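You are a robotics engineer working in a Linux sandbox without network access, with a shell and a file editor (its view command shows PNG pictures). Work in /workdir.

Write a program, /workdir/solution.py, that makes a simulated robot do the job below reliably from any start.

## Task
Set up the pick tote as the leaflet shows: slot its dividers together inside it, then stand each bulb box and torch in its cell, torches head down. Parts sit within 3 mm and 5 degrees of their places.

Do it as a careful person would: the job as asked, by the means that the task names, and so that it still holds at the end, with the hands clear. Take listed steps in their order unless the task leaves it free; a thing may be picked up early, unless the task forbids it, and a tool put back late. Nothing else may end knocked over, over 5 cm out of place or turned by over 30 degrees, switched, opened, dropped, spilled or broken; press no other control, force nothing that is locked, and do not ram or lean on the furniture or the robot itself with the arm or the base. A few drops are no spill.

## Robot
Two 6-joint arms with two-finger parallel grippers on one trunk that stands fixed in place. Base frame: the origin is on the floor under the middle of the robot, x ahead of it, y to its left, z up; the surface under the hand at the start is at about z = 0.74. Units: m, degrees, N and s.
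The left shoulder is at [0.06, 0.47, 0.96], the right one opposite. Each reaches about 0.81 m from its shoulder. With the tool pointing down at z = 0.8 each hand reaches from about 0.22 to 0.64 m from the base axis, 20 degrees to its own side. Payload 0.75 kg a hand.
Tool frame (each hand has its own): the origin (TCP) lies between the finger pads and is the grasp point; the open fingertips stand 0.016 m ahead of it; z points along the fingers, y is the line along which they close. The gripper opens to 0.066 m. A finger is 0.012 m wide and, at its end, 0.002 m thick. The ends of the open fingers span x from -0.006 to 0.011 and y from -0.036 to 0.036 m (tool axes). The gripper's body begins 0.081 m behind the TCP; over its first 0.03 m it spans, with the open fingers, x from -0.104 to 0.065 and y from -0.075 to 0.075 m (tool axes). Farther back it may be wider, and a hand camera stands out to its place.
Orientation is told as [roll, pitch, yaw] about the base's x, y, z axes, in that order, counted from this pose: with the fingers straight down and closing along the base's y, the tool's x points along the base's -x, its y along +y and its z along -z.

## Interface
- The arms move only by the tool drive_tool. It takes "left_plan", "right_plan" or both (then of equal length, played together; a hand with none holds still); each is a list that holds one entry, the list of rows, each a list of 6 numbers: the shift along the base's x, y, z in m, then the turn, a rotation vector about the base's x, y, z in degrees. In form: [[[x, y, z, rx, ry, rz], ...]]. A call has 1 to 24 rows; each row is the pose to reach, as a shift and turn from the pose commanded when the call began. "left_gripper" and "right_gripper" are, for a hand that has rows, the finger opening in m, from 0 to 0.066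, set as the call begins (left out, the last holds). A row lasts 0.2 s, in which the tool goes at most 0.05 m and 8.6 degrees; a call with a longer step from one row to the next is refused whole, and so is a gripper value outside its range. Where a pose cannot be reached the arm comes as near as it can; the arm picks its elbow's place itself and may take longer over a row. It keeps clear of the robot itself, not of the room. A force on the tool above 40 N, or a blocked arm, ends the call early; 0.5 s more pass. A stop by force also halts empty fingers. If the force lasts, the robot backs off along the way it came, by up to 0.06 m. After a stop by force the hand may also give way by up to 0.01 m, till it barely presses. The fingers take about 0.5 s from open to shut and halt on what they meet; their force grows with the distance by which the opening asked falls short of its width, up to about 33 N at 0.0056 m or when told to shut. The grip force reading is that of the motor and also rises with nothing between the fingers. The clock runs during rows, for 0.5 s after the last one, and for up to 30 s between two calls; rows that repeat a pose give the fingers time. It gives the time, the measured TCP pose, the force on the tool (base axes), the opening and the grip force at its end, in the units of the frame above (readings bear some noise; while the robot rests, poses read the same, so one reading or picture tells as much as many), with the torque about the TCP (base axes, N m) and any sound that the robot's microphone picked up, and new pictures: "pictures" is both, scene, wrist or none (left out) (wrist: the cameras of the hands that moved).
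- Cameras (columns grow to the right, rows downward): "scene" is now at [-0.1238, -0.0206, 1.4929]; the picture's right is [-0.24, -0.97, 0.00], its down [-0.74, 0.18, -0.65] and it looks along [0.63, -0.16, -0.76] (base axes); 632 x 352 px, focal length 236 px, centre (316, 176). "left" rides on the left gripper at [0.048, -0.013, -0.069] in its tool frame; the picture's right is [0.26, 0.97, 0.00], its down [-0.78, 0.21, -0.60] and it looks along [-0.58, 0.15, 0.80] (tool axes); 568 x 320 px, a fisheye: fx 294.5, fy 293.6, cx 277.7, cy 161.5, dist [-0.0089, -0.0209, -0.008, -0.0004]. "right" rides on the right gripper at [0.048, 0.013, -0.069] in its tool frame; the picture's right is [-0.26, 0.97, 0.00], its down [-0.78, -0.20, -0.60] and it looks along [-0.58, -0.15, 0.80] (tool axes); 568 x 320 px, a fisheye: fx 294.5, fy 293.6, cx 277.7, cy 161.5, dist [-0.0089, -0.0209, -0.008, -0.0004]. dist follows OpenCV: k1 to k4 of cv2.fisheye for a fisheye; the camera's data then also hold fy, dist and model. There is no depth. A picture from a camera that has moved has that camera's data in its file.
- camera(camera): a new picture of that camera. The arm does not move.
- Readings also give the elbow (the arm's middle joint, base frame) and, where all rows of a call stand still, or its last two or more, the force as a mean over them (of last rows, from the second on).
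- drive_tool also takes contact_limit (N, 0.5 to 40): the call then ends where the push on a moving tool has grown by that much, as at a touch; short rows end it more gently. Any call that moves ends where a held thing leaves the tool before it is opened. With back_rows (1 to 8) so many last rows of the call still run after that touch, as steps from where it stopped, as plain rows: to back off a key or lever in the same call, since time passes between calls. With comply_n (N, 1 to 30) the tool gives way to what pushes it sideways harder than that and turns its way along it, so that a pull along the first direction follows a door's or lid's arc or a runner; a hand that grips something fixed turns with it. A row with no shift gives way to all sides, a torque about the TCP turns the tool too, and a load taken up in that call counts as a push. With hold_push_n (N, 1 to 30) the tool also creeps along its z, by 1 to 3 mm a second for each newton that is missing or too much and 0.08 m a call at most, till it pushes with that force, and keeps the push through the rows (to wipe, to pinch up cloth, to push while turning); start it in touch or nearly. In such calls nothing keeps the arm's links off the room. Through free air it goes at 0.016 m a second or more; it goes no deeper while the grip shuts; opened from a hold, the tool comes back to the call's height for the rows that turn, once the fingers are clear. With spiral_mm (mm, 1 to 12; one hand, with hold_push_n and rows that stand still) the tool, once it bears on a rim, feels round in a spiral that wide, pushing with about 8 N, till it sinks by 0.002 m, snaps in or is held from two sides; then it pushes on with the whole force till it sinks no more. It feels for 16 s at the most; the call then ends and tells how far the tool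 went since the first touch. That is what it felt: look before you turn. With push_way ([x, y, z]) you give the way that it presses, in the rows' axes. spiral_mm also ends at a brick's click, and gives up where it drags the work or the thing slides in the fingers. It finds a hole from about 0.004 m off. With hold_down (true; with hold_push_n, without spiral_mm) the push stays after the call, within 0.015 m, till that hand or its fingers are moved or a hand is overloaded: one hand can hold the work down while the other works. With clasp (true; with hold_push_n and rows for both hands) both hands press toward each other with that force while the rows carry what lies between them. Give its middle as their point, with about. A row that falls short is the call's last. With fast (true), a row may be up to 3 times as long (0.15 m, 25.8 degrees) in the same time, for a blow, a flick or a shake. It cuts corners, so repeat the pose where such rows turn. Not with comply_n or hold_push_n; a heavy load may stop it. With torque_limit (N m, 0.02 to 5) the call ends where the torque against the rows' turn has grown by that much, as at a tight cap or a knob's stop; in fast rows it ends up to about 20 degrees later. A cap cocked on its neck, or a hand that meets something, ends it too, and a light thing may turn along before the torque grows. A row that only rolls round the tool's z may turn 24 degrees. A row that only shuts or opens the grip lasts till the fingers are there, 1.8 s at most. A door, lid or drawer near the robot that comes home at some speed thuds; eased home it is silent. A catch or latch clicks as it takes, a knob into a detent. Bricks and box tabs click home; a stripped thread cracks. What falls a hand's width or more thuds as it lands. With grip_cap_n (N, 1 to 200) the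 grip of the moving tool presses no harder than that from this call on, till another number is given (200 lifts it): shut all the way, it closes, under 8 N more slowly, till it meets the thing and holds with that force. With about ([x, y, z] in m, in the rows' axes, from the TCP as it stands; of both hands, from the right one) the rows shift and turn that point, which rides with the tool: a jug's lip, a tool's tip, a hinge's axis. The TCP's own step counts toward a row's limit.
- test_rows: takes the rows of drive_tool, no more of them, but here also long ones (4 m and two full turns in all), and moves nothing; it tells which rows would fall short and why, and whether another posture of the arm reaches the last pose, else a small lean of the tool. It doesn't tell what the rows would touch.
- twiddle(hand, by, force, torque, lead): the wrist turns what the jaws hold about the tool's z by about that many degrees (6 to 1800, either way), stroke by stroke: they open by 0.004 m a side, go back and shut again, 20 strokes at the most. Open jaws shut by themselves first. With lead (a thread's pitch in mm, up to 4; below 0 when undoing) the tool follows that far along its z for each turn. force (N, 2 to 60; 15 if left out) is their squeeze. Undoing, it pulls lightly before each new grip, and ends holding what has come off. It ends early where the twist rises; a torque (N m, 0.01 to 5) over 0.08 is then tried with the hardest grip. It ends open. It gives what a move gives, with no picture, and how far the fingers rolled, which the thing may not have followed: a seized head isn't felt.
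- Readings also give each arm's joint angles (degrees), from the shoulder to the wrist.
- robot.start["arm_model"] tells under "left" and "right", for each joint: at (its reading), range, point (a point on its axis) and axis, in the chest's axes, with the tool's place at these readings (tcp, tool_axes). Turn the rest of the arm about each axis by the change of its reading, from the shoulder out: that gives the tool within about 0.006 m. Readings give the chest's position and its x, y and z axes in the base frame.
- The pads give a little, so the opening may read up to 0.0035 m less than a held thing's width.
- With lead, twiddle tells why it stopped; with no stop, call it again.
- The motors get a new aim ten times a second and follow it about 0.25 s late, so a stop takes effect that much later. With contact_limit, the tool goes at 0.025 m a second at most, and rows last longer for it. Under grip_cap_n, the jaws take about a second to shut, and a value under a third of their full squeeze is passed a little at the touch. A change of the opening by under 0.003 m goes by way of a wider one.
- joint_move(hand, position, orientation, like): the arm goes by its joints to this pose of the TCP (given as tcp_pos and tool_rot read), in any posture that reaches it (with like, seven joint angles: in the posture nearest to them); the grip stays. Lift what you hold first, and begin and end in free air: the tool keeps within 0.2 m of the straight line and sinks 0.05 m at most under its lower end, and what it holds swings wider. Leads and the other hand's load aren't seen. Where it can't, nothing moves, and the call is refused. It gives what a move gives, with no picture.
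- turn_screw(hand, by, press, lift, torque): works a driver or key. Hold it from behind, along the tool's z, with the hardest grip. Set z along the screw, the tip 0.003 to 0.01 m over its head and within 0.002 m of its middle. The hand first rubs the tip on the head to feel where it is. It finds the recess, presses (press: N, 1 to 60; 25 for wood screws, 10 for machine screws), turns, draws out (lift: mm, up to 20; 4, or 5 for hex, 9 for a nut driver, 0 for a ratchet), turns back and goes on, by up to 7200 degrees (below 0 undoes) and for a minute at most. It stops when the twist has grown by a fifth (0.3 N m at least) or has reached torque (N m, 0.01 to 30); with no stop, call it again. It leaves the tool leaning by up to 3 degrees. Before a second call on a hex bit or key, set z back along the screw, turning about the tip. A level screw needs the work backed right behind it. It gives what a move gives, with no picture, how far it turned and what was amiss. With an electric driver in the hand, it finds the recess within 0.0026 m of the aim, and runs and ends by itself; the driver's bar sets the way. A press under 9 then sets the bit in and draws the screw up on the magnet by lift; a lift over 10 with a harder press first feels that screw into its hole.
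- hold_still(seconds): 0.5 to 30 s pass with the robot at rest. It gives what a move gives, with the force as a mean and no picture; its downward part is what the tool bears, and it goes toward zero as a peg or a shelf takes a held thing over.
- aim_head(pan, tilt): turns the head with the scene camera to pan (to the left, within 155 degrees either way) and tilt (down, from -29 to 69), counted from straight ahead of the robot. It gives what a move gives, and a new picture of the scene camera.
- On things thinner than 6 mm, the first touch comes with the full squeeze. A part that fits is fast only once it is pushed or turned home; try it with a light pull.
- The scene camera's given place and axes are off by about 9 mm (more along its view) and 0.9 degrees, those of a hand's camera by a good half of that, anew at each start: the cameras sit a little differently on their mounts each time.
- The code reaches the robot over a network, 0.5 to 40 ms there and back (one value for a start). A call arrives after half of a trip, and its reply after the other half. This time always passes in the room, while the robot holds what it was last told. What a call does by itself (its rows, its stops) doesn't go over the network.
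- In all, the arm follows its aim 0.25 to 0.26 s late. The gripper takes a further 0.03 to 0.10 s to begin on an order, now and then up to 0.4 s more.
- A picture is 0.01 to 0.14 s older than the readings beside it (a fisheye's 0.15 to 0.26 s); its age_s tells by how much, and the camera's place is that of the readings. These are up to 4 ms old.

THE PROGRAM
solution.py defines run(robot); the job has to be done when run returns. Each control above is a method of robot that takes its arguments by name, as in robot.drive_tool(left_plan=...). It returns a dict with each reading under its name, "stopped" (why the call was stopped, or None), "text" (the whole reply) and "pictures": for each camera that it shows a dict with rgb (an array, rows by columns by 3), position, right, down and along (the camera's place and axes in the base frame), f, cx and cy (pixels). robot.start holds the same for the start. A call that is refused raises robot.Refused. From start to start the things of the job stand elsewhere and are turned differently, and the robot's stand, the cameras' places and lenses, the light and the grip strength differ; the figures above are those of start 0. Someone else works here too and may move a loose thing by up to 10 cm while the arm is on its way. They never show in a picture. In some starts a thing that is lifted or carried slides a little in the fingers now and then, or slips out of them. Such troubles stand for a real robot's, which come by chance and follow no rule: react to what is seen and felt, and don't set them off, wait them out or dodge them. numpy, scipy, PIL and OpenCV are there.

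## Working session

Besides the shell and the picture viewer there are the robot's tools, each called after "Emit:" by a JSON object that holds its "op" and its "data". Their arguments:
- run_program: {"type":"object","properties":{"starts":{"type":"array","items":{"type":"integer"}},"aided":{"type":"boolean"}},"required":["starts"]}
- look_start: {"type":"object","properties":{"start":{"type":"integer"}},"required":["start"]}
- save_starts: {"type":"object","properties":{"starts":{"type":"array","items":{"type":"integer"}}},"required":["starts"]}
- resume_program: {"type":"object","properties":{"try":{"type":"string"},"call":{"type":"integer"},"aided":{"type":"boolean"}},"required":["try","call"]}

Start 0 reads:
time_s: 0.0
left_tcp_pos: [0.3361, 0.1083, 1.0227]
left_tool_rot: [1.0, 0.8, -0.2]
left_contact_force: [0.2, -0.3, 0.1]
left_moment: [0.0, 0.01, -0.02]
left_grip_width: 0.066
left_gripper_force: 0.0
left_joint angles: [52.6, 20.2, 0.0, 69.5, 0.1, 91.6, 52.4]
left_elbow: [0.1569, 0.343, 1.2211]
right_tcp_pos: [0.3602, -0.2135, 1.0312]
right_tool_rot: [-0.8, 0.7, 0.3]
right_contact_force: [0.1, 0.2, 0.4]
right_moment: [0.01, -0.04, -0.02]
right_grip_width: 0.066
right_gripper_force: 0.1
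right_joint angles: [40.6, 7.7, 0.0, 85.8, -0.1, 87.6, 40.2]
right_elbow: [0.135, -0.4051, 1.2489]
chest position: [0.0, -0.0001, 0.96]
chest axes: [[1.0, 0.0004, 0.0], [-0.0004, 1.0, 0.0], [0.0, 0.0, 1.0]]
head pan, tilt: [-13.9, 49.6]
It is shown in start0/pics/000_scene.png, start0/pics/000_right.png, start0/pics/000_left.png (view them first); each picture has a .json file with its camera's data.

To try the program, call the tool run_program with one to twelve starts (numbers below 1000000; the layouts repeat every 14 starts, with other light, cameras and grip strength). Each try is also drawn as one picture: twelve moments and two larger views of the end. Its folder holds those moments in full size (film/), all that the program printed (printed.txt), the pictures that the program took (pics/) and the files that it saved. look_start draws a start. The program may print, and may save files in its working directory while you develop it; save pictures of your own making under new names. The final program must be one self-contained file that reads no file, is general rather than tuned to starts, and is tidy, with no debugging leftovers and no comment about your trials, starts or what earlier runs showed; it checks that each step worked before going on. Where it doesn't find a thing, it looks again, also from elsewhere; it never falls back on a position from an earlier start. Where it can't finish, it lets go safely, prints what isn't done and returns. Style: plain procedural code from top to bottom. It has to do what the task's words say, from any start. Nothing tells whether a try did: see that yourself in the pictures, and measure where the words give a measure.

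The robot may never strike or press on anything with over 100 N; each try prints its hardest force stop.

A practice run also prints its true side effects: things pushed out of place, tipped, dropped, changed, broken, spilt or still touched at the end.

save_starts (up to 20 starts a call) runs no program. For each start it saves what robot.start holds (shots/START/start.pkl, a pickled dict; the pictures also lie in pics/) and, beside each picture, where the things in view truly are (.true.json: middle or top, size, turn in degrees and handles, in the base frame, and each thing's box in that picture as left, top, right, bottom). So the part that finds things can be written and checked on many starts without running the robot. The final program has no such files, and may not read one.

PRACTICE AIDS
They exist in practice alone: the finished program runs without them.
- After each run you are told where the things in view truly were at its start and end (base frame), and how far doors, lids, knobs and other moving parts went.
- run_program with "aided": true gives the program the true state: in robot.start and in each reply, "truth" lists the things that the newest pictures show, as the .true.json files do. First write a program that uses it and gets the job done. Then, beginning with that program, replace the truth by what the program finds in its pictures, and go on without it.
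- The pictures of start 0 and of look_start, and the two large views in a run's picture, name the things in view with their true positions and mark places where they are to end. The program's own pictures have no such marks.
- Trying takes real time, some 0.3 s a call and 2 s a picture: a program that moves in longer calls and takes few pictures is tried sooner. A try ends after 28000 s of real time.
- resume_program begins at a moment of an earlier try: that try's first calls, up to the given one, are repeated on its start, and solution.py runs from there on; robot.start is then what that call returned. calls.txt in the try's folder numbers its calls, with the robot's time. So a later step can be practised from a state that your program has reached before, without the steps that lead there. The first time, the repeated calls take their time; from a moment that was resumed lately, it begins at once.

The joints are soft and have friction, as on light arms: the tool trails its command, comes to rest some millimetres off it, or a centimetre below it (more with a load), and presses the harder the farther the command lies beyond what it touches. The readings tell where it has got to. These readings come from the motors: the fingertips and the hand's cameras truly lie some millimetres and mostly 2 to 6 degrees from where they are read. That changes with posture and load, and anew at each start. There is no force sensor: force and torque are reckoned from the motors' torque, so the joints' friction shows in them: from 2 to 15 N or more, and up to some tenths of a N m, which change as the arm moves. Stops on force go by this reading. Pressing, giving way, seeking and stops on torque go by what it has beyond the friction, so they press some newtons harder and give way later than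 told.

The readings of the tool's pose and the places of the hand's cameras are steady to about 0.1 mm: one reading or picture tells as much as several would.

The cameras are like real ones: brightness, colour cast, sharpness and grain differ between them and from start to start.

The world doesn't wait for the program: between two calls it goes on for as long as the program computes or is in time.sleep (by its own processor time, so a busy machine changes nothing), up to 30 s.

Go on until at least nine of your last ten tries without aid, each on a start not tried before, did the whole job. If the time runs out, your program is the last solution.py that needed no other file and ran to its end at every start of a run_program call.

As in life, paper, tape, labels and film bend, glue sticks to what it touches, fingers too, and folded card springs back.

```bash
cd /workdir; ls -laR . | head -50; cat start0/pics/*.json; nproc; free -g; python3 -c "import cv2, scipy, numpy; print(cv2.__version__, scipy.__version__, numpy.__version__)"
```

```text
.:
total 16
drwxr-xr-x  4 agent agent 4096 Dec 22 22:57 .
drwxr-xr-x 22 root  root  4096 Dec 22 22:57 ..
drwxr-xr-x  2 agent agent 4096 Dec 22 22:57 pics
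drwxr-xr-x  3 agent agent 4096 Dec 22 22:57 start0

./pics:
total 8
drwxr-xr-x 2 agent agent 4096 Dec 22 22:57 .
drwxr-xr-x 4 agent agent 4096 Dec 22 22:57 ..

./start0:
total 12
drwxr-xr-x 3 agent agent 4096 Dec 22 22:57 .
drwxr-xr-x 4 agent agent 4096 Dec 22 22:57 ..
drwxr-xr-x 2 agent agent 4096 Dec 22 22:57 pics

./start0/pics:
total 816
drwxr-xr-x 2 agent agent   4096 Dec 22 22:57 .
drwxr-xr-x 3 agent agent   4096 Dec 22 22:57 ..
-rw-r--r-- 1 agent agent    274 Jan  1  1970 000_left.json
-rw-r--r-- 1 agent agent 257909 Jan  1  1970 000_left.png
-rw-r--r-- 1 agent agent    278 Jan  1  1970 000_right.json
-rw-r--r-- 1 agent agent 246841 Jan  1  1970 000_right.png
-rw-r--r-- 1 agent agent    200 Jan  1  1970 000_scene.json
-rw-r--r-- 1 agent agent 304966 Jan  1  1970 000_scene.png
{"position": [0.2897, 0.0946, 1.092], "right": [-0.2534, 0.9672, 0.0205], "down": [0.7843, 0.193, 0.5895], "along": [0.5662, 0.1655, -0.8075], "f": 294.5, "cx": 277.7, "cy": 161.5, "fy": 293.6, "dist": [-0.0089, -0.0209, -0.008, -0.0004], "model": "fisheye", "age_s": 0.211}{"position": [0.3134, -0.2003, 1.1007], "right": [0.2496, 0.9682, -0.0167], "down": [0.7845, -0.1921, 0.5897], "along": [0.5677, -0.1604, -0.8074], "f": 294.5, "cx": 277.7, "cy": 161.5, "fy": 293.6, "dist": [-0.0089, -0.0209, -0.008, -0.0004], "model": "fisheye", "age_s": 0.21}{"position": [-0.1238, -0.0206, 1.4929], "right": [-0.2393, -0.971, 0.0], "down": [-0.7395, 0.1822, -0.6481], "along": [0.6293, -0.1551, -0.7616], "f": 236.2, "cx": 316.0, "cy": 176.0, "age_s": 0.041}2
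               total        used        free      shared  buff/cache   available
Mem:               3           0           3           0           0           3
Swap:              0           0           0
4.12.0 1.16.1 2.3.5
```

View /workdir/start0/pics/000_scene.png

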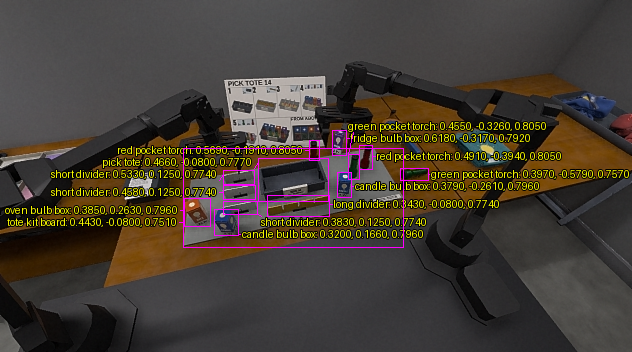

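View /workdir/start0/pics/000_right.png

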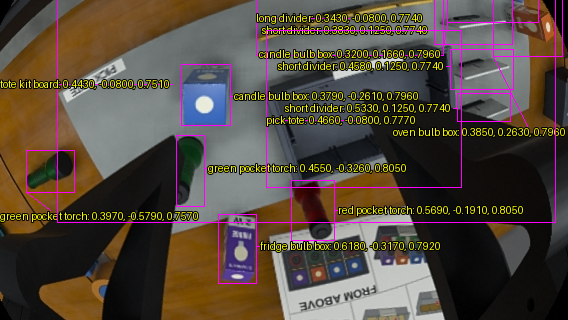

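View /workdir/start0/pics/000_left.png

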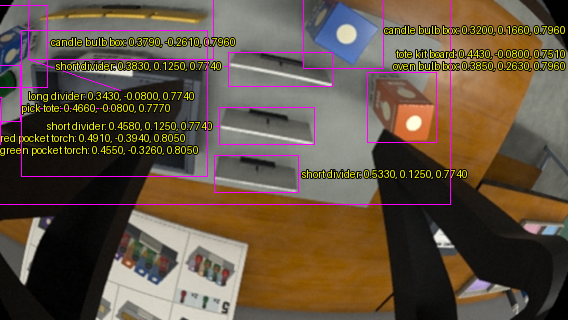

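Emit:
{"op": "save_starts", "data": {"starts": [0,1,2,3,4,5,6,7,8,9,10,11,12,13]}}

```text
shots/0: start.pkl, pics/000_scene.true.json, pics/000_right.true.json, pics/000_left.true.json
shots/1: start.pkl, pics/000_scene.true.json, pics/000_right.true.json, pics/000_left.true.json
shots/2: start.pkl, pics/000_scene.true.json, pics/000_right.true.json, pics/000_left.true.json
shots/3: start.pkl, pics/000_scene.true.json, pics/000_right.true.json, pics/000_left.true.json
shots/4: start.pkl, pics/000_scene.true.json, pics/000_right.true.json, pics/000_left.true.json
shots/5: start.pkl, pics/000_scene.true.json, pics/000_right.true.json, pics/000_left.true.json
shots/6: start.pkl, pics/000_scene.true.json, pics/000_right.true.json, pics/000_left.true.json
shots/7: start.pkl, pics/000_scene.true.json, pics/000_right.true.json, pics/000_left.true.json
shots/8: start.pkl, pics/000_scene.true.json, pics/000_right.true.json, pics/000_left.true.json
shots/9: start.pkl, pics/000_scene.true.json, pics/000_right.true.json, pics/000_left.true.json
shots/10: start.pkl, pics/000_scene.true.json, pics/000_right.true.json, pics/000_left.true.json
shots/11: start.pkl, pics/000_scene.true.json, pics/000_right.true.json, pics/000_left.true.json
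shots/12: start.pkl, pics/000_scene.true.json, pics/000_right.true.json, pics/000_left.true.json
shots/13: start.pkl, pics/000_scene.true.json, pics/000_right.true.json, pics/000_left.true.json
```

Emit:
{"op": "look_start", "data": {"start": 1}}

```text
time_s: 0.0
left_tcp_pos: [0.3194, 0.1521, 1.0371]
left_tool_rot: [0.9, 0.9, -0.1]
left_contact_force: [0.0, 0.1, 0.2]
left_moment: [0.01, 0.01, 0.03]
left_grip_width: 0.066
left_gripper_force: 0.1
left_joint angles: [50.7, 10.9, 0.0, 80.4, 0.2, 90.0, 50.6]
left_elbow: [0.133, 0.381, 1.2431]
right_tcp_pos: [0.3112, -0.1677, 1.0497]
right_tool_rot: [-0.9, 0.7, 0.3]
right_contact_force: [-0.3, -0.2, 0.2]
right_moment: [-0.01, -0.02, 0.0]
right_grip_width: 0.066
right_gripper_force: 0.1
right_joint angles: [50.3, 7.3, 0.0, 82.9, 0.0, 91.0, 49.9]
right_elbow: [0.1217, -0.395, 1.25]
chest position: [0.0, 0.0001, 0.9599]
chest axes: [[1.0, 0.0004, 0.0], [-0.0004, 1.0, 0.0], [0.0, 0.0, 1.0]]
head pan, tilt: [2.6, 51.5]
pictures: runs/002_start1/pics/000_scene.png, runs/002_start1/pics/000_right.png, runs/002_start1/pics/000_left.png
```

```bash
cd /workdir; cat shots/0/pics/000_scene.true.json; echo; python3 -c "
import pickle
d=pickle.load(open('shots/0/start.pkl','rb'))
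for k,v in d.items():
    if k=='pictures':
        for c,p in v.items():
            print(c,{a:(b.shape if hasattr(b,'shape') and b.ndim>1 else b) for a,b in p.items()})
    else: print(k,repr(v))
"; ls shots/0/pics
```

```text
{"time_s": 0.0, "things": [{"name": "long divider", "centre": [0.343, -0.08, 0.774], "size": [0.223, 0.003, 0.05], "yaw": -90.0, "tilt": 0, "foot_top_z": [0.749, 0.799], "box": [267, 195, 329, 216]}, {"name": "short divider", "centre": [0.383, 0.125, 0.774], "size": [0.11, 0.003, 0.05], "yaw": -90.0, "tilt": 0, "foot_top_z": [0.749, 0.799], "box": [223, 201, 257, 214]}, {"name": "short divider", "centre": [0.458, 0.125, 0.774], "size": [0.11, 0.003, 0.05], "yaw": -90.0, "tilt": 0, "foot_top_z": [0.749, 0.799], "box": [223, 185, 255, 199]}, {"name": "short divider", "centre": [0.533, 0.125, 0.774], "size": [0.11, 0.003, 0.05], "yaw": -90.0, "tilt": 0, "foot_top_z": [0.749, 0.799], "box": [223, 170, 254, 184]}, {"name": "candle bulb box", "centre": [0.379, -0.261, 0.796], "size": [0.042, 0.042, 0.095], "yaw": 159.0, "tilt": 0, "foot_top_z": [0.749, 0.844], "box": [337, 172, 351, 197]}, {"name": "candle bulb box", "centre": [0.32, 0.166, 0.796], "size": [0.042, 0.042, 0.095], "yaw": -107.0, "tilt": 0, "foot_top_z": [0.749, 0.844], "box": [214, 209, 238, 235]}, {"name": "oven bulb box", "centre": [0.385, 0.263, 0.796], "size": [0.042, 0.042, 0.095], "yaw": -165.0, "tilt": 0, "foot_top_z": [0.749, 0.844], "box": [184, 198, 210, 226]}, {"name": "fridge bulb box", "centre": [0.618, -0.317, 0.792], "size": [0.042, 0.042, 0.095], "yaw": -123.0, "tilt": 19, "foot_top_z": [0.74, 0.843], "box": [332, 130, 346, 155]}, {"name": "red pocket torch", "centre": [0.491, -0.394, 0.805], "size": [0.041, 0.041, 0.113], "yaw": 166.0, "tilt": 0, "foot_top_z": [0.749,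 0.862], "box": [359, 145, 372, 169]}, {"name": "green pocket torch", "centre": [0.455, -0.326, 0.805], "size": [0.041, 0.041, 0.113], "yaw": -179.0, "tilt": 0, "foot_top_z": [0.749, 0.862], "box": [348, 154, 359, 179]}, {"name": "green pocket torch", "centre": [0.397, -0.579, 0.757], "size": [0.041, 0.041, 0.113], "yaw": 155.0, "tilt": 95, "foot_top_z": [0.73, 0.785], "box": [400, 168, 428, 180]}, {"name": "red pocket torch", "centre": [0.569, -0.191, 0.805], "size": [0.041, 0.041, 0.113], "yaw": -176.0, "tilt": 0, "foot_top_z": [0.749, 0.862], "box": [309, 140, 319, 160]}, {"name": "pick tote", "centre": [0.466, -0.08, 0.777], "size": [0.249, 0.132, 0.057], "yaw": -90.0, "tilt": 0, "foot_top_z": [0.749, 0.806], "box": [258, 158, 328, 201]}, {"name": "tote kit board", "centre": [0.443, -0.08, 0.751], "size": [0.8, 0.29, 0.023], "yaw": -90.0, "tilt": 0, "foot_top_z": [0.74, 0.763], "box": [183, 148, 403, 247]}]}
stopped None
text 'time_s: 0.0\nleft_tcp_pos: [0.3361, 0.1083, 1.0227]\nleft_tool_rot: [1.0, 0.8, -0.2]\nleft_contact_force: [0.2, -0.3, 0.1]\nleft_moment: [0.0, 0.01, -0.02]\nleft_grip_width: 0.066\nleft_gripper_force: 0.0\nleft_joint angles: [52.6, 20.2, 0.0, 69.5, 0.1, 91.6, 52.4]\nleft_elbow: [0.1569, 0.343, 1.2211]\nright_tcp_pos: [0.3602, -0.2135, 1.0312]\nright_tool_rot: [-0.8, 0.7, 0.3]\nright_contact_force: [0.1, 0.2, 0.4]\nright_moment: [0.01, -0.04, -0.02]\nright_grip_width: 0.066\nright_gripper_force: 0.1\nright_joint angles: [40.6, 7.7, 0.0, 85.8, -0.1, 87.6, 40.2]\nright_elbow: [0.135, -0.4051, 1.2489]\nchest position: [0.0, -0.0001, 0.96]\nchest axes: [[1.0, 0.0004, 0.0], [-0.0004, 1.0, 0.0], [0.0, 0.0, 1.0]]\nhead pan, tilt: [-13.9, 49.6]'
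time_s 0.0
left_tcp_pos [0.3361, 0.1083, 1.0227]
left_tool_rot [1.0, 0.8, -0.2]
left_contact_force [0.2, -0.3, 0.1]
left_moment [0.0, 0.01, -0.02]
left_grip_width 0.066
left_gripper_force 0.0
left_joint angles [52.6, 20.2, 0.0, 69.5, 0.1, 91.6, 52.4]
left_elbow [0.1569, 0.343, 1.2211]
right_tcp_pos [0.3602, -0.2135, 1.0312]
right_tool_rot [-0.8, 0.7, 0.3]
right_contact_force [0.1, 0.2, 0.4]
right_moment [0.01, -0.04, -0.02]
right_grip_width 0.066
right_gripper_force 0.1
right_joint angles [40.6, 7.7, 0.0, 85.8, -0.1, 87.6, 40.2]
right_elbow [0.135, -0.4051, 1.2489]
chest position [0.0, -0.0001, 0.96]
chest axes [[1.0, 0.0004, 0.0], [-0.0004, 1.0, 0.0], [0.0, 0.0, 1.0]]
head pan, tilt [-13.9, 49.6]
scene {'position': array([-0.1238, -0.0206,  1.4929]), 'right': array([-0.2393, -0.971 ,  0.    ]), 'down': array([-0.7395,  0.1822, -0.6481]), 'along': array([ 0.6293, -0.1551, -0.7616]), 'f': 236.2, 'cx': 316.0, 'cy': 176.0, 'age_s': 0.041, 'rgb': (352, 632, 3)}
right {'position': array([ 0.3134, -0.2003,  1.1007]), 'right': array([ 0.2496,  0.9682, -0.0167]), 'down': array([ 0.7845, -0.1921,  0.5897]), 'along': array([ 0.5677, -0.1604, -0.8074]), 'f': 294.5, 'cx': 277.7, 'cy': 161.5, 'fy': 293.6, 'dist': array([-0.0089, -0.0209, -0.008 , -0.0004]), 'model': 'fisheye', 'age_s': 0.21, 'rgb': (320, 568, 3)}
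left {'position': array([0.2897, 0.0946, 1.092 ]), 'right': array([-0.2534,  0.9672,  0.0205]), 'down': array([0.7843, 0.193 , 0.5895]), 'along': array([ 0.5662,  0.1655, -0.8075]), 'f': 294.5, 'cx': 277.7, 'cy': 161.5, 'fy': 293.6, 'dist': array([-0.0089, -0.0209, -0.008 , -0.0004]), 'model': 'fisheye', 'age_s': 0.211, 'rgb': (320, 568, 3)}
arm_model {'left': {'at': [52.62, 20.22, 0.0, 69.49, 0.06, 91.59, 52.37], 'range': [[-175.0, 175.0], [-104.0, 70.0], [0.0, 0.0], [2.0, 178.0], [-175.0, 175.0], [-105.0, 126.0], [-175.0, 175.0]], 'point': [[0.06, 0.47, -0.0481], [0.06, 0.47, 0.0], [0.06, 0.47, 0.0], [0.1569, 0.3432, 0.2609], [0.2783, 0.1843, 0.262], [0.339, 0.1048, 0.2625], [0.3375, 0.1067, 0.1578]], 'axis': [[0.0, 0.0, -1.0], [0.7946, 0.6071, 0.0], [0.0, 0.0, 0.0], [0.7946, 0.6071, 0.0], [-0.6071, 0.7946, -0.0052], [0.7946, 0.6071, -0.001], [0.0145, -0.0174, 0.9997]], 'slides': [False, False, False, False, False, False, False], 'tcp': [0.3362, 0.1083, 0.0628], 'tool_axes': [[-0.9999, 0.0034, 0.0138], [0.0036, 0.9998, 0.0174], [-0.0137, 0.0174, -0.9998]]}, 'right': {'at': [40.59, 7.69, 0.0, 85.84, -0.11, 87.59, 40.23], 'range': [[-175.0, 175.0], [-104.0, 70.0], [0.0, 0.0], [2.0, 178.0], [-175.0, 175.0], [-105.0, 126.0], [-175.0, 175.0]], 'point': [[0.06, -0.47, -0.048], [0.06, -0.47, 0.0], [0.06, -0.47, 0.0], [0.1353, -0.4055, 0.2893], [0.2869, -0.2756, 0.277], [0.3627, -0.2107, 0.2709], [0.3613, -0.2121, 0.1662]], 'axis': [[0.0, 0.0, 1.0], [-0.6506, 0.7594, 0.0], [0.0, 0.0, 0.0], [-0.6506, 0.7594, 0.0], [0.7579, 0.6494, -0.0615], [-0.6507, 0.7593, -0.002], [-0.0135, -0.0142, -0.9998]], 'slides': [False, False, False, False, False, False, False], 'tcp': [0.3601, -0.2135, 0.0712], 'tool_axes': [[-0.9999, -0.0056, 0.0128], [-0.0058, 0.9999, -0.0141], [-0.0127, -0.0142,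 -0.9998]]}}
000_left.json
000_left.png
000_left.true.json
000_right.json
000_right.png
000_right.true.json
000_scene.json
000_scene.png
000_scene.true.json
```

View /workdir/runs/002_start1/pics/000_scene.png

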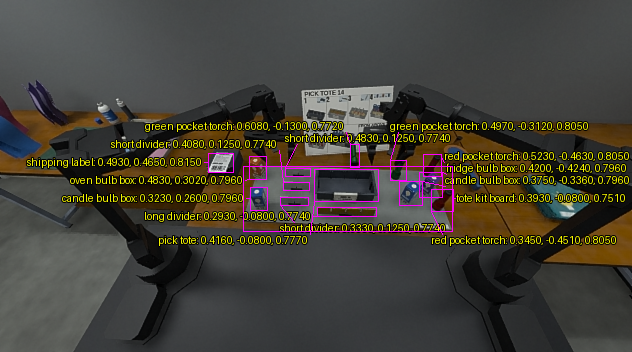

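```bash
cd /workdir; mkdir -p view; cat > t_list.py <<'E'
import json,glob,pickle
for s in range(14):
    seen={}
    for c in ['scene','left','right']:
        d=json.load(open(f'shots/{s}/pics/000_{c}.true.json'))
        for t in d['things']:
            seen[(t['name'],tuple(t['centre']))]=t
    st=pickle.load(open(f'shots/{s}/start.pkl','rb'))
    print('---',s,st['left_tcp_pos'],st['right_tcp_pos'],st['head pan, tilt'],st['pictures']['scene']['position'],st['pictures']['scene']['f'],st['pictures']['left']['f'], st['chest position'])
    for t in seen.values():
        print('  ',t['name'].ljust(20),t['centre'],t['size'],t['yaw'],t['tilt'],t['foot_top_z'],{k:v for k,v in t.items() if k not in('name','centre','size','yaw','tilt','foot_top_z','box')} or '')
E
python3 t_list.py
python3 - <<'E'
import pickle,cv2,numpy as np
for s in range(14):
    d=pickle.load(open(f'/workdir/shots/{s}/start.pkl','rb'))
    im=d['pictures']['scene']['rgb'][60:270,160:480]
    cv2.imwrite(f'/workdir/view/s{s}.png',cv2.resize(im[...,::-1],None,fx=4,fy=4,interpolation=cv2.INTER_CUBIC))
E
```

```text
--- 0 [0.3361, 0.1083, 1.0227] [0.3602, -0.2135, 1.0312] [-13.9, 49.6] [-0.1238 -0.0206  1.4929] 236.2 294.5 [0.0, -0.0001, 0.96]
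   long divider         [0.343, -0.08, 0.774] [0.223, 0.003, 0.05] -90.0 0 [0.749, 0.799] 
   short divider        [0.383, 0.125, 0.774] [0.11, 0.003, 0.05] -90.0 0 [0.749, 0.799] 
   short divider        [0.458, 0.125, 0.774] [0.11, 0.003, 0.05] -90.0 0 [0.749, 0.799] 
   short divider        [0.533, 0.125, 0.774] [0.11, 0.003, 0.05] -90.0 0 [0.749, 0.799] 
   candle bulb box      [0.379, -0.261, 0.796] [0.042, 0.042, 0.095] 159.0 0 [0.749, 0.844] 
   candle bulb box      [0.32, 0.166, 0.796] [0.042, 0.042, 0.095] -107.0 0 [0.749, 0.844] 
   oven bulb box        [0.385, 0.263, 0.796] [0.042, 0.042, 0.095] -165.0 0 [0.749, 0.844] 
   fridge bulb box      [0.618, -0.317, 0.792] [0.042, 0.042, 0.095] -123.0 19 [0.74, 0.843] 
   red pocket torch     [0.491, -0.394, 0.805] [0.041, 0.041, 0.113] 166.0 0 [0.749, 0.862] 
   green pocket torch   [0.455, -0.326, 0.805] [0.041, 0.041, 0.113] -179.0 0 [0.749, 0.862] 
   green pocket torch   [0.397, -0.579, 0.757] [0.041, 0.041, 0.113] 155.0 95 [0.73, 0.785] 
   red pocket torch     [0.569, -0.191, 0.805] [0.041, 0.041, 0.113] -176.0 0 [0.749, 0.862] 
   pick tote            [0.466, -0.08, 0.777] [0.249, 0.132, 0.057] -90.0 0 [0.749, 0.806] 
   tote kit board       [0.443, -0.08, 0.751] [0.8, 0.29, 0.023] -90.0 0 [0.74, 0.763] 
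--- 1 [0.3194, 0.1521, 1.0371] [0.3112, -0.1677, 1.0497] [2.6, 51.5] [-0.1236  0.0038  1.4901] 211.6 294.5 [0.0, 0.0001, 0.9599]
   long divider         [0.293, -0.08, 0.774] [0.223, 0.003, 0.05] -90.0 0 [0.749, 0.799] 
   short divider        [0.333, 0.125, 0.774] [0.11, 0.003, 0.05] -90.0 0 [0.749, 0.799] 
   short divider        [0.408, 0.125, 0.774] [0.11, 0.003, 0.05] -90.0 0 [0.749, 0.799] 
   short divider        [0.483, 0.125, 0.774] [0.11, 0.003, 0.05] -90.0 0 [0.749, 0.799] 
   candle bulb box      [0.375, -0.336, 0.796] [0.042, 0.042, 0.095] 129.0 0 [0.749, 0.844] 
   candle bulb box      [0.323, 0.26, 0.796] [0.042, 0.042, 0.095] 6.0 0 [0.749, 0.844] 
   oven bulb box        [0.483, 0.302, 0.796] [0.042, 0.042, 0.095] 69.0 0 [0.749, 0.844] 
   fridge bulb box      [0.42, -0.424, 0.796] [0.042, 0.042, 0.095] -48.0 0 [0.749, 0.844] 
   red pocket torch     [0.345, -0.451, 0.805] [0.041, 0.041, 0.113] 39.0 0 [0.749, 0.862] 
   green pocket torch   [0.497, -0.312, 0.805] [0.041, 0.041, 0.113] -85.0 0 [0.749, 0.862] 
   green pocket torch   [0.608, -0.13, 0.772] [0.041, 0.041, 0.113] -101.0 77 [0.731, 0.813] 
   red pocket torch     [0.523, -0.463, 0.805] [0.041, 0.041, 0.113] -147.0 0 [0.749, 0.862] 
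   pick tote            [0.416, -0.08, 0.777] [0.249, 0.132, 0.057] -90.0 0 [0.749, 0.806] 
   tote kit board       [0.393, -0.08, 0.751] [0.8, 0.29, 0.023] -90.0 0 [0.74, 0.763] 
   shipping label       [0.493, 0.465, 0.815] [0.076, 0.114, 0.0] -90.0 0 [0.814, 0.816] 
--- 2 [0.3644, 0.2049, 1.0127] [0.3353, -0.1085, 0.9739] [7.7, 52.2] [-0.1251  0.0111  1.489 ] 281.2 294.5 [0.0, 0.0001, 0.96]
   long divider         [0.343, 0.02, 0.774] [0.223, 0.003, 0.05] -90.0 0 [0.749, 0.799] 
   short divider        [0.383, 0.225, 0.774] [0.11, 0.003, 0.05] -90.0 0 [0.749, 0.799] 
   short divider        [0.458, 0.225, 0.774] [0.11, 0.003, 0.05] -90.0 0 [0.749, 0.799] 
   short divider        [0.533, 0.225, 0.774] [0.11, 0.003, 0.05] -90.0 0 [0.749, 0.799] 
   candle bulb box      [0.464, -0.467, 0.761] [0.042, 0.042, 0.095] 98.0 90 [0.74, 0.782] 
   candle bulb box      [0.466, 0.491, 0.761] [0.042, 0.042, 0.095] -50.0 90 [0.74, 0.782] 
   oven bulb box        [0.324, 0.314, 0.796] [0.042, 0.042, 0.095] 2.0 0 [0.749, 0.844] 
   fridge bulb box      [0.453, -0.284, 0.796] [0.042, 0.042, 0.095] 155.0 0 [0.749, 0.844] 
   red pocket torch     [0.303, -0.279, 0.805] [0.041, 0.041, 0.113] 180.0 0 [0.749, 0.862] 
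   green pocket torch   [0.383, -0.292, 0.805] [0.041, 0.041, 0.113] -21.0 0 [0.749, 0.862] 
   green pocket torch   [0.617, -0.265, 0.796] [0.041, 0.041, 0.113] 102.0 0 [0.74, 0.853] 
   red pocket torch     [0.626, -0.123, 0.796] [0.041, 0.041, 0.113] 93.0 0 [0.74, 0.853] 
   pick tote            [0.465, 0.02, 0.777] [0.249, 0.132, 0.057] -90.0 0 [0.749, 0.806] 
   tote kit board       [0.443, 0.02, 0.751] [0.8, 0.29, 0.023] -90.0 0 [0.74, 0.763] 
   shipping label       [0.543, 0.565, 0.815] [0.076, 0.114, 0.0] -90.0 0 [0.814, 0.816] 
--- 3 [0.359, 0.2133, 1.0038] [0.3386, -0.0949, 0.9739] [1.6, 43.1] [-0.1149  0.0026  1.5031] 210.2 294.5 [0.0002, -0.0001, 0.96]
   long divider         [0.343, -0.03, 0.774] [0.223, 0.003, 0.05] -90.0 0 [0.749, 0.799] 
   short divider        [0.383, 0.175, 0.774] [0.11, 0.003, 0.05] -90.0 0 [0.749, 0.799] 
   short divider        [0.458, 0.175, 0.774] [0.11, 0.003, 0.05] -90.0 0 [0.749, 0.799] 
   short divider        [0.533, 0.175, 0.774] [0.11, 0.003, 0.05] -90.0 0 [0.749, 0.799] 
   candle bulb box      [0.49, -0.247, 0.796] [0.042, 0.042, 0.095] -95.0 0 [0.749, 0.844] 
   candle bulb box      [0.63, 0.101, 0.787] [0.042, 0.042, 0.095] 147.0 0 [0.74, 0.835] 
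   oven bulb box        [0.507, 0.331, 0.796] [0.042, 0.042, 0.095] 50.0 0 [0.749, 0.844] 
   fridge bulb box      [0.635, -0.13, 0.767] [0.042, 0.042, 0.095] 85.0 83 [0.74, 0.793] 
   red pocket torch     [0.38, -0.304, 0.805] [0.041, 0.041, 0.113] -121.0 0 [0.749, 0.862] 
   green pocket torch   [0.697, -0.33, 0.757] [0.041, 0.041, 0.113] 83.0 95 [0.725, 0.789] 
   green pocket torch   [0.404, -0.396, 0.805] [0.041, 0.041, 0.113] -59.0 0 [0.749, 0.862] 
   red pocket torch     [0.476, -0.524, 0.757] [0.041, 0.041, 0.113] -178.0 95 [0.73, 0.785] 
   pick tote            [0.465, -0.03, 0.777] [0.249, 0.132, 0.057] -90.0 0 [0.749, 0.806] 
   tote kit board       [0.443, -0.03, 0.751] [0.8, 0.29, 0.023] -90.0 0 [0.74, 0.763] 
   shipping label       [0.543, 0.515, 0.815] [0.076, 0.114, 0.0] -90.0 0 [0.814, 0.816] 
   label feeder         [0.569, 0.515, 0.777] [0.12, 0.118, 0.075] -90.0 0 [0.74, 0.815] 
--- 4 [0.3989, 0.2618, 1.043] [0.3422, -0.0837, 1.0127] [-11.7, 48.2] [-0.1217 -0.0177  1.4951] 263.7 294.5 [-0.0, 0.0, 0.96]
   long divider         [0.343, -0.03, 0.774] [0.223, 0.003, 0.05] -90.0 0 [0.749, 0.799] 
   short divider        [0.383, 0.175, 0.774] [0.11, 0.003, 0.05] -90.0 0 [0.749, 0.799] 
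   short divider        [0.458, 0.175, 0.774] [0.11, 0.003, 0.05] -90.0 0 [0.749, 0.799] 
   short divider        [0.533, 0.175, 0.774] [0.11, 0.003, 0.05] -90.0 0 [0.749, 0.799] 
   candle bulb box      [0.538, -0.381, 0.796] [0.042, 0.042, 0.095] -173.0 0 [0.749, 0.844] 
   candle bulb box      [0.396, 0.291, 0.796] [0.042, 0.042, 0.095] -23.0 0 [0.749, 0.844] 
   oven bulb box        [0.635, 0.069, 0.761] [0.042, 0.042, 0.095] 136.0 90 [0.74, 0.782] 
   fridge bulb box      [0.556, -0.311, 0.796] [0.042, 0.042, 0.095] 76.0 0 [0.749, 0.844] 
   red pocket torch     [0.634, -0.156, 0.796] [0.041, 0.041, 0.113] 178.0 0 [0.74, 0.853] 
   green pocket torch   [0.58, -0.035, 0.805] [0.041, 0.041, 0.113] 75.0 0 [0.749, 0.862] 
   green pocket torch   [0.434, -0.49, 0.796] [0.041, 0.041, 0.113] -85.0 0 [0.74, 0.853] 
   red pocket torch     [0.469, -0.355, 0.805] [0.041, 0.041, 0.113] 16.0 0 [0.749, 0.862] 
   pick tote            [0.465, -0.03, 0.777] [0.249, 0.132, 0.057] -90.0 0 [0.749, 0.806] 
   tote kit board       [0.443, -0.03, 0.751] [0.8, 0.29, 0.023] -90.0 0 [0.74, 0.763] 
   shipping label       [0.543, 0.515, 0.815] [0.076, 0.114, 0.0] -90.0 0 [0.814, 0.816] 
   label feeder         [0.569, 0.515, 0.777] [0.12, 0.118, 0.075] -90.0 0 [0.74, 0.815] 
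--- 5 [0.3421, 0.0859, 0.9736] [0.3183, -0.1523, 1.0599] [-13.6, 44.1] [-0.1184 -0.0214  1.5014] 251.8 294.5 [0.0001, -0.0, 0.9599]
   long divider         [0.293, -0.13, 0.774] [0.223, 0.003, 0.05] -90.0 0 [0.749, 0.799] 
   short divider        [0.333, 0.075, 0.774] [0.11, 0.003, 0.05] -90.0 0 [0.749, 0.799] 
   short divider        [0.408, 0.075, 0.774] [0.11, 0.003, 0.05] -90.0 0 [0.749, 0.799] 
   short divider        [0.483, 0.075, 0.774] [0.11, 0.003, 0.05] -90.0 0 [0.749, 0.799] 
   candle bulb box      [0.456, -0.308, 0.796] [0.042, 0.042, 0.095] -179.0 0 [0.749, 0.844] 
   candle bulb box      [0.432, 0.195, 0.796] [0.042, 0.042, 0.095] 35.0 0 [0.749, 0.844] 
   oven bulb box        [0.587, 0.198, 0.787] [0.042, 0.042, 0.095] 105.0 0 [0.74, 0.835] 
   fridge bulb box      [0.358, -0.602, 0.761] [0.042, 0.042, 0.095] -116.0 90 [0.74, 0.782] 
   red pocket torch     [0.298, -0.382, 0.805] [0.041, 0.041, 0.113] -48.0 0 [0.749, 0.862] 
   green pocket torch   [0.536, -0.188, 0.805] [0.041, 0.041, 0.113] 81.0 0 [0.749, 0.862] 
   green pocket torch   [0.4, -0.473, 0.805] [0.041, 0.041, 0.113] -171.0 0 [0.749, 0.862] 
   red pocket torch     [0.282, -0.634, 0.758] [0.041, 0.041, 0.113] -179.0 95 [0.724, 0.791] 
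   pick tote            [0.415, -0.13, 0.777] [0.249, 0.132, 0.057] -90.0 0 [0.749, 0.806] 
   tote kit board       [0.393, -0.13, 0.751] [0.8, 0.29, 0.023] -90.0 0 [0.74, 0.763] 
   shipping label       [0.493, 0.415, 0.815] [0.076, 0.114, 0.0] -90.0 0 [0.814, 0.816] 
   label feeder         [0.519, 0.415, 0.777] [0.12, 0.118, 0.075] -90.0 0 [0.74, 0.815] 
--- 6 [0.3365, 0.1101, 1.0426] [0.3405, -0.2427, 1.059] [-16.3, 48.0] [-0.1231 -0.0246  1.4954] 228.6 294.5 [-0.0001, 0.0001, 0.96]
   long divider         [0.343, -0.18, 0.774] [0.223, 0.003, 0.05] -90.0 0 [0.749, 0.799] 
   short divider        [0.383, 0.025, 0.774] [0.11, 0.003, 0.05] -90.0 0 [0.749, 0.799] 
   short divider        [0.458, 0.025, 0.774] [0.11, 0.003, 0.05] -90.0 0 [0.749, 0.799] 
   short divider        [0.533, 0.025, 0.774] [0.11, 0.003, 0.05] -90.0 0 [0.749, 0.799] 
   candle bulb box      [0.311, -0.358, 0.796] [0.042, 0.042, 0.095] 59.0 0 [0.749, 0.844] 
   candle bulb box      [0.648, 0.054, 0.761] [0.042, 0.042, 0.095] 117.0 90 [0.74, 0.782] 
   oven bulb box        [0.39, 0.176, 0.796] [0.042, 0.042, 0.095] -67.0 0 [0.749, 0.844] 
   fridge bulb box      [0.43, -0.63, 0.787] [0.042, 0.042, 0.095] -27.0 0 [0.74, 0.835] 
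   red pocket torch     [0.51, -0.555, 0.805] [0.041, 0.041, 0.113] -112.0 0 [0.749, 0.862] 
   green pocket torch   [0.575, -0.262, 0.805] [0.041, 0.041, 0.113] -11.0 0 [0.749, 0.862] 
   green pocket torch   [0.531, -0.465, 0.805] [0.041, 0.041, 0.113] 136.0 0 [0.749, 0.862] 
   red pocket torch     [0.693, -0.522, 0.757] [0.041, 0.041, 0.113] 80.0 95 [0.725, 0.789] 
   pick tote            [0.466, -0.18, 0.777] [0.249, 0.132, 0.057] -90.0 0 [0.749, 0.806] 
   tote kit board       [0.443, -0.18, 0.751] [0.8, 0.29, 0.023] -90.0 0 [0.74, 0.763] 
   shipping label       [0.543, 0.365, 0.815] [0.076, 0.114, 0.0] -90.0 0 [0.814, 0.816] 
   label feeder         [0.569, 0.365, 0.777] [0.12, 0.118, 0.075] -90.0 0 [0.74, 0.815] 
--- 7 [0.3229, 0.1447, 1.0225] [0.3332, -0.1146, 1.0496] [-5.1, 40.0] [-0.1125 -0.0085  1.5082] 212.5 294.5 [0.0, 0.0001, 0.9601]
   long divider         [0.293, -0.13, 0.774] [0.223, 0.003, 0.05] -90.0 0 [0.749, 0.799] 
   short divider        [0.333, 0.075, 0.774] [0.11, 0.003, 0.05] -90.0 0 [0.749, 0.799] 
   short divider        [0.408, 0.075, 0.774] [0.11, 0.003, 0.05] -90.0 0 [0.749, 0.799] 
   short divider        [0.483, 0.075, 0.774] [0.11, 0.003, 0.05] -90.0 0 [0.749, 0.799] 
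   candle bulb box      [0.59, -0.178, 0.761] [0.042, 0.042, 0.095] -97.0 90 [0.74, 0.782] 
   candle bulb box      [0.303, 0.24, 0.796] [0.042, 0.042, 0.095] -101.0 0 [0.749, 0.844] 
   oven bulb box        [0.395, 0.356, 0.761] [0.042, 0.042, 0.095] -16.0 90 [0.74, 0.782] 
   fridge bulb box      [0.293, -0.427, 0.796] [0.042, 0.042, 0.095] -23.0 0 [0.749, 0.844] 
   red pocket torch     [0.509, -0.624, 0.757] [0.041, 0.041, 0.113] -5.0 95 [0.725, 0.789] 
   green pocket torch   [0.604, -0.127, 0.772] [0.041, 0.041, 0.113] -77.0 77 [0.731, 0.813] 
   green pocket torch   [0.326, -0.343, 0.805] [0.041, 0.041, 0.113] 69.0 0 [0.749, 0.862] 
   red pocket torch     [0.589, -0.468, 0.796] [0.041, 0.041, 0.113] -37.0 0 [0.74, 0.853] 
   pick tote            [0.416, -0.13, 0.777] [0.249, 0.132, 0.057] -90.0 0 [0.749, 0.806] 
   tote kit board       [0.393, -0.13, 0.751] [0.8, 0.29, 0.023] -90.0 0 [0.74, 0.763] 
   shipping label       [0.493, 0.415, 0.815] [0.076, 0.114, 0.0] -90.0 0 [0.814, 0.816] 
   label feeder         [0.519, 0.415, 0.777] [0.12, 0.118, 0.075] -90.0 0 [0.74, 0.815] 
--- 8 [0.3571, 0.2171, 1.0097] [0.3408, -0.0876, 1.0038] [-0.1, 52.1] [-1.2410e-01 -2.0000e-04  1.4892e+00] 240.5 294.5 [0.0, 0.0001, 0.96]
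   long divider         [0.343, -0.03, 0.774] [0.223, 0.003, 0.05] -90.0 0 [0.749, 0.799] 
   short divider        [0.383, 0.175, 0.774] [0.11, 0.003, 0.05] -90.0 0 [0.749, 0.799] 
   short divider        [0.458, 0.175, 0.774] [0.11, 0.003, 0.05] -90.0 0 [0.749, 0.799] 
   short divider        [0.533, 0.175, 0.774] [0.11, 0.003, 0.05] -90.0 0 [0.749, 0.799] 
   candle bulb box      [0.337, -0.36, 0.796] [0.042, 0.042, 0.095] -5.0 0 [0.749, 0.844] 
   candle bulb box      [0.618, 0.333, 0.792] [0.042, 0.042, 0.095] 32.0 19 [0.74, 0.844] 
   oven bulb box        [0.522, 0.339, 0.796] [0.042, 0.042, 0.095] -167.0 0 [0.749, 0.844] 
   fridge bulb box      [0.432, -0.197, 0.796] [0.042, 0.042, 0.095] 17.0 0 [0.749, 0.844] 
   red pocket torch     [0.579, -0.11, 0.805] [0.041, 0.041, 0.113] -56.0 0 [0.749, 0.862] 
   green pocket torch   [0.617, -0.206, 0.796] [0.041, 0.041, 0.113] -36.0 0 [0.74, 0.853] 
   green pocket torch   [0.528, -0.215, 0.805] [0.041, 0.041, 0.113] 14.0 0 [0.749, 0.862] 
   red pocket torch     [0.689, -0.395, 0.757] [0.041, 0.041, 0.113] 96.0 95 [0.724, 0.791] 
   pick tote            [0.465, -0.03, 0.777] [0.249, 0.132, 0.057] -90.0 0 [0.749, 0.806] 
   tote kit board       [0.443, -0.03, 0.751] [0.8, 0.29, 0.023] -90.0 0 [0.74, 0.763] 
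   shipping label       [0.543, 0.515, 0.815] [0.076, 0.114, 0.0] -90.0 0 [0.814, 0.816] 
   label feeder         [0.569, 0.515, 0.777] [0.12, 0.118, 0.075] -90.0 0 [0.74, 0.815] 
--- 9 [0.3279, 0.1331, 1.0468] [0.2937, -0.1976, 1.0979] [-15.9, 55.4] [-0.1311 -0.0216  1.4846] 232.4 294.5 [0.0, 0.0001, 0.9599]
   long divider         [0.293, -0.13, 0.774] [0.223, 0.003, 0.05] -90.0 0 [0.749, 0.799] 
   short divider        [0.333, 0.075, 0.774] [0.11, 0.003, 0.05] -90.0 0 [0.749, 0.799] 
   short divider        [0.408, 0.075, 0.774] [0.11, 0.003, 0.05] -90.0 0 [0.749, 0.799] 
   short divider        [0.483, 0.075, 0.774] [0.11, 0.003, 0.05] -90.0 0 [0.749, 0.799] 
   candle bulb box      [0.6, -0.556, 0.761] [0.042, 0.042, 0.095] 145.0 90 [0.74, 0.782] 
   candle bulb box      [0.29, 0.142, 0.796] [0.042, 0.042, 0.095] -74.0 0 [0.749, 0.844] 
   oven bulb box        [0.384, 0.187, 0.796] [0.042, 0.042, 0.095] 178.0 0 [0.749, 0.844] 
   fridge bulb box      [0.626, -0.444, 0.761] [0.042, 0.042, 0.095] -15.0 90 [0.74, 0.782] 
   red pocket torch     [0.401, -0.357, 0.805] [0.041, 0.041, 0.113] 91.0 0 [0.749, 0.862] 
   green pocket torch   [0.566, -0.193, 0.796] [0.041, 0.041, 0.113] 39.0 0 [0.74, 0.853] 
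   green pocket torch   [0.277, -0.474, 0.805] [0.041, 0.041, 0.113] -130.0 0 [0.749, 0.862] 
   red pocket torch     [0.576, -0.352, 0.796] [0.041, 0.041, 0.113] -66.0 0 [0.74, 0.853] 
   pick tote            [0.415, -0.13, 0.777] [0.249, 0.132, 0.057] -90.0 0 [0.749, 0.806] 
   tote kit board       [0.393, -0.13, 0.751] [0.8, 0.29, 0.023] -90.0 0 [0.74, 0.763] 
   shipping label       [0.493, 0.415, 0.815] [0.076, 0.114, 0.0] -90.0 0 [0.814, 0.816] 
   label feeder         [0.519, 0.415, 0.777] [0.12, 0.118, 0.075] -90.0 0 [0.74, 0.815] 
--- 10 [0.3574, 0.2832, 1.0164] [0.3495, -0.0332, 0.9723] [16.0, 48.5] [-0.1235  0.0239  1.4946] 263.6 294.5 [0.0, -0.0001, 0.9601]
   long divider         [0.343, 0.02, 0.774] [0.223, 0.003, 0.05] -90.0 0 [0.749, 0.799] 
   short divider        [0.383, 0.225, 0.774] [0.11, 0.003, 0.05] -90.0 0 [0.749, 0.799] 
   short divider        [0.458, 0.225, 0.774] [0.11, 0.003, 0.05] -90.0 0 [0.749, 0.799] 
   short divider        [0.533, 0.225, 0.774] [0.11, 0.003, 0.05] -90.0 0 [0.749, 0.799] 
   candle bulb box      [0.575, 0.096, 0.796] [0.042, 0.042, 0.095] 60.0 0 [0.749, 0.844] 
   candle bulb box      [0.308, 0.182, 0.796] [0.042, 0.042, 0.095] -4.0 0 [0.749, 0.844] 
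   oven bulb box        [0.324, 0.31, 0.796] [0.042, 0.042, 0.095] 150.0 0 [0.749, 0.844] 
   fridge bulb box      [0.422, -0.149, 0.796] [0.042, 0.042, 0.095] 177.0 0 [0.749, 0.844] 
   red pocket torch     [0.353, -0.239, 0.805] [0.041, 0.041, 0.113] -30.0 0 [0.749, 0.862] 
   green pocket torch   [0.626, -0.079, 0.796] [0.041, 0.041, 0.113] -88.0 0 [0.74, 0.853] 
   green pocket torch   [0.69, -0.347, 0.757] [0.041, 0.041, 0.113] 85.0 95 [0.725, 0.789] 
   red pocket torch     [0.497, -0.169, 0.805] [0.041, 0.041, 0.113] 8.0 0 [0.749, 0.862] 
   pick tote            [0.465, 0.02, 0.777] [0.249, 0.132, 0.057] -90.0 0 [0.749, 0.806] 
   tote kit board       [0.443, 0.02, 0.751] [0.8, 0.29, 0.023] -90.0 0 [0.74, 0.763] 
   shipping label       [0.543, 0.565, 0.815] [0.076, 0.114, 0.0] -90.0 0 [0.814, 0.816] 
   label feeder         [0.569, 0.565, 0.777] [0.12, 0.118, 0.075] -90.0 0 [0.74, 0.815] 
--- 11 [0.3362, 0.109, 0.9738] [0.346, -0.2337, 1.0278] [-1.1, 43.7] [-0.1154 -0.0018  1.5021] 210.7 294.5 [0.0001, 0.0001, 0.9599]
   long divider         [0.293, -0.03, 0.774] [0.223, 0.003, 0.05] -90.0 0 [0.749, 0.799] 
   short divider        [0.333, 0.175, 0.774] [0.11, 0.003, 0.05] -90.0 0 [0.749, 0.799] 
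   short divider        [0.408, 0.175, 0.774] [0.11, 0.003, 0.05] -90.0 0 [0.749, 0.799] 
   short divider        [0.483, 0.175, 0.774] [0.11, 0.003, 0.05] -90.0 0 [0.749, 0.799] 
   candle bulb box      [0.423, -0.388, 0.796] [0.042, 0.042, 0.095] -94.0 0 [0.749, 0.844] 
   candle bulb box      [0.531, 0.133, 0.796] [0.042, 0.042, 0.095] -50.0 0 [0.749, 0.844] 
   oven bulb box        [0.586, 0.049, 0.784] [0.042, 0.042, 0.095] -1.0 57 [0.74, 0.827] 
   fridge bulb box      [0.593, -0.085, 0.79] [0.042, 0.042, 0.095] -68.0 41 [0.74, 0.839] 
   red pocket torch     [0.413, -0.247, 0.805] [0.041, 0.041, 0.113] 165.0 0 [0.749, 0.862] 
   green pocket torch   [0.489, -0.407, 0.805] [0.041, 0.041, 0.113] 160.0 0 [0.749, 0.862] 
   green pocket torch   [0.58, -0.211, 0.796] [0.041, 0.041, 0.113] 20.0 0 [0.74, 0.853] 
   red pocket torch     [0.298, -0.406, 0.805] [0.041, 0.041, 0.113] -66.0 0 [0.749, 0.862] 
   pick tote            [0.416, -0.03, 0.777] [0.249, 0.132, 0.057] -90.0 0 [0.749, 0.806] 
   tote kit board       [0.393, -0.03, 0.751] [0.8, 0.29, 0.023] -90.0 0 [0.74, 0.763] 
   tote leaflet         [0.708, 0.102, 0.873] [0.42, 0.193, 0.265] -92.0 0 [0.74, 1.005] 
--- 12 [0.4399, 0.3639, 1.0179] [0.2848, -0.0427, 1.0584] [1.8, 48.4] [-0.1201  0.0027  1.4947] 279.6 294.5 [-0.0001, -0.0, 0.9601]
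   long divider         [0.393, 0.07, 0.774] [0.223, 0.003, 0.05] -90.0 0 [0.749, 0.799] 
   short divider        [0.433, 0.275, 0.774] [0.11, 0.003, 0.05] -90.0 0 [0.749, 0.799] 
   short divider        [0.508, 0.275, 0.774] [0.11, 0.003, 0.05] -90.0 0 [0.749, 0.799] 
   short divider        [0.583, 0.275, 0.774] [0.11, 0.003, 0.05] -90.0 0 [0.749, 0.799] 
   candle bulb box      [0.633, -0.087, 0.796] [0.042, 0.042, 0.095] 99.0 0 [0.749, 0.844] 
   candle bulb box      [0.583, 0.372, 0.796] [0.042, 0.042, 0.095] -1.0 0 [0.749, 0.844] 
   oven bulb box        [0.67, 0.17, 0.787] [0.042, 0.042, 0.095] 3.0 0 [0.74, 0.835] 
   fridge bulb box      [0.674, 0.032, 0.791] [0.042, 0.042, 0.095] -59.0 13 [0.74, 0.842] 
   red pocket torch     [0.5, -0.236, 0.805] [0.041, 0.041, 0.113] 108.0 0 [0.749, 0.862] 
   green pocket torch   [0.371, -0.101, 0.805] [0.041, 0.041, 0.113] 103.0 0 [0.749, 0.862] 
   green pocket torch   [0.619, -0.196, 0.805] [0.041, 0.041, 0.113] -101.0 0 [0.749, 0.862] 
   red pocket torch     [0.431, -0.437, 0.757] [0.041, 0.041, 0.113] 171.0 95 [0.725, 0.789] 
   shipping label       [0.593, 0.615, 0.815] [0.076, 0.114, 0.0] -90.0 0 [0.814, 0.816] 
   pick tote            [0.515, 0.07, 0.777] [0.249, 0.132, 0.057] -90.0 0 [0.749, 0.806] 
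   label feeder         [0.619, 0.615, 0.777] [0.12, 0.118, 0.075] -90.0 0 [0.74, 0.815] 
   tote kit board       [0.493, 0.07, 0.751] [0.8, 0.29, 0.023] -90.0 0 [0.74, 0.763] 
--- 13 [0.3702, 0.1956, 1.035] [0.3931, -0.1374, 0.9735] [-17.9, 43.1] [-0.1193 -0.0282  1.5031] 244.4 294.5 [-0.0001, 0.0002, 0.9599]
   long divider         [0.343, -0.08, 0.774] [0.223, 0.003, 0.05] -90.0 0 [0.749, 0.799] 
   short divider        [0.383, 0.125, 0.774] [0.11, 0.003, 0.05] -90.0 0 [0.749, 0.799] 
   short divider        [0.458, 0.125, 0.774] [0.11, 0.003, 0.05] -90.0 0 [0.749, 0.799] 
   short divider        [0.533, 0.125, 0.774] [0.11, 0.003, 0.05] -90.0 0 [0.749, 0.799] 
   candle bulb box      [0.394, -0.364, 0.796] [0.042, 0.042, 0.095] -170.0 0 [0.749, 0.844] 
   candle bulb box      [0.317, 0.175, 0.796] [0.042, 0.042, 0.095] -45.0 0 [0.749, 0.844] 
   oven bulb box        [0.661, 0.159, 0.761] [0.042, 0.042, 0.095] 59.0 90 [0.74, 0.782] 
   fridge bulb box      [0.352, -0.458, 0.796] [0.042, 0.042, 0.095] -59.0 0 [0.749, 0.844] 
   red pocket torch     [0.576, -0.082, 0.805] [0.041, 0.041, 0.113] -94.0 0 [0.749, 0.862] 
   green pocket torch   [0.628, -0.208, 0.796] [0.041, 0.041, 0.113] 8.0 0 [0.74, 0.853] 
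   green pocket torch   [0.31, -0.392, 0.805] [0.041, 0.041, 0.113] -84.0 0 [0.749, 0.862] 
   red pocket torch     [0.612, -0.356, 0.796] [0.041, 0.041, 0.113] 96.0 0 [0.74, 0.853] 
   pick tote            [0.465, -0.08, 0.777] [0.249, 0.132, 0.057] -90.0 0 [0.749, 0.806] 
   tote kit board       [0.443, -0.08, 0.751] [0.8, 0.29, 0.023] -90.0 0 [0.74, 0.763] 
   shipping label       [0.543, 0.465, 0.815] [0.076, 0.114, 0.0] -90.0 0 [0.814, 0.816] 
   tote leaflet         [0.781, -0.147, 0.873] [0.42, 0.193, 0.265] -90.0 0 [0.74, 1.005] 
```

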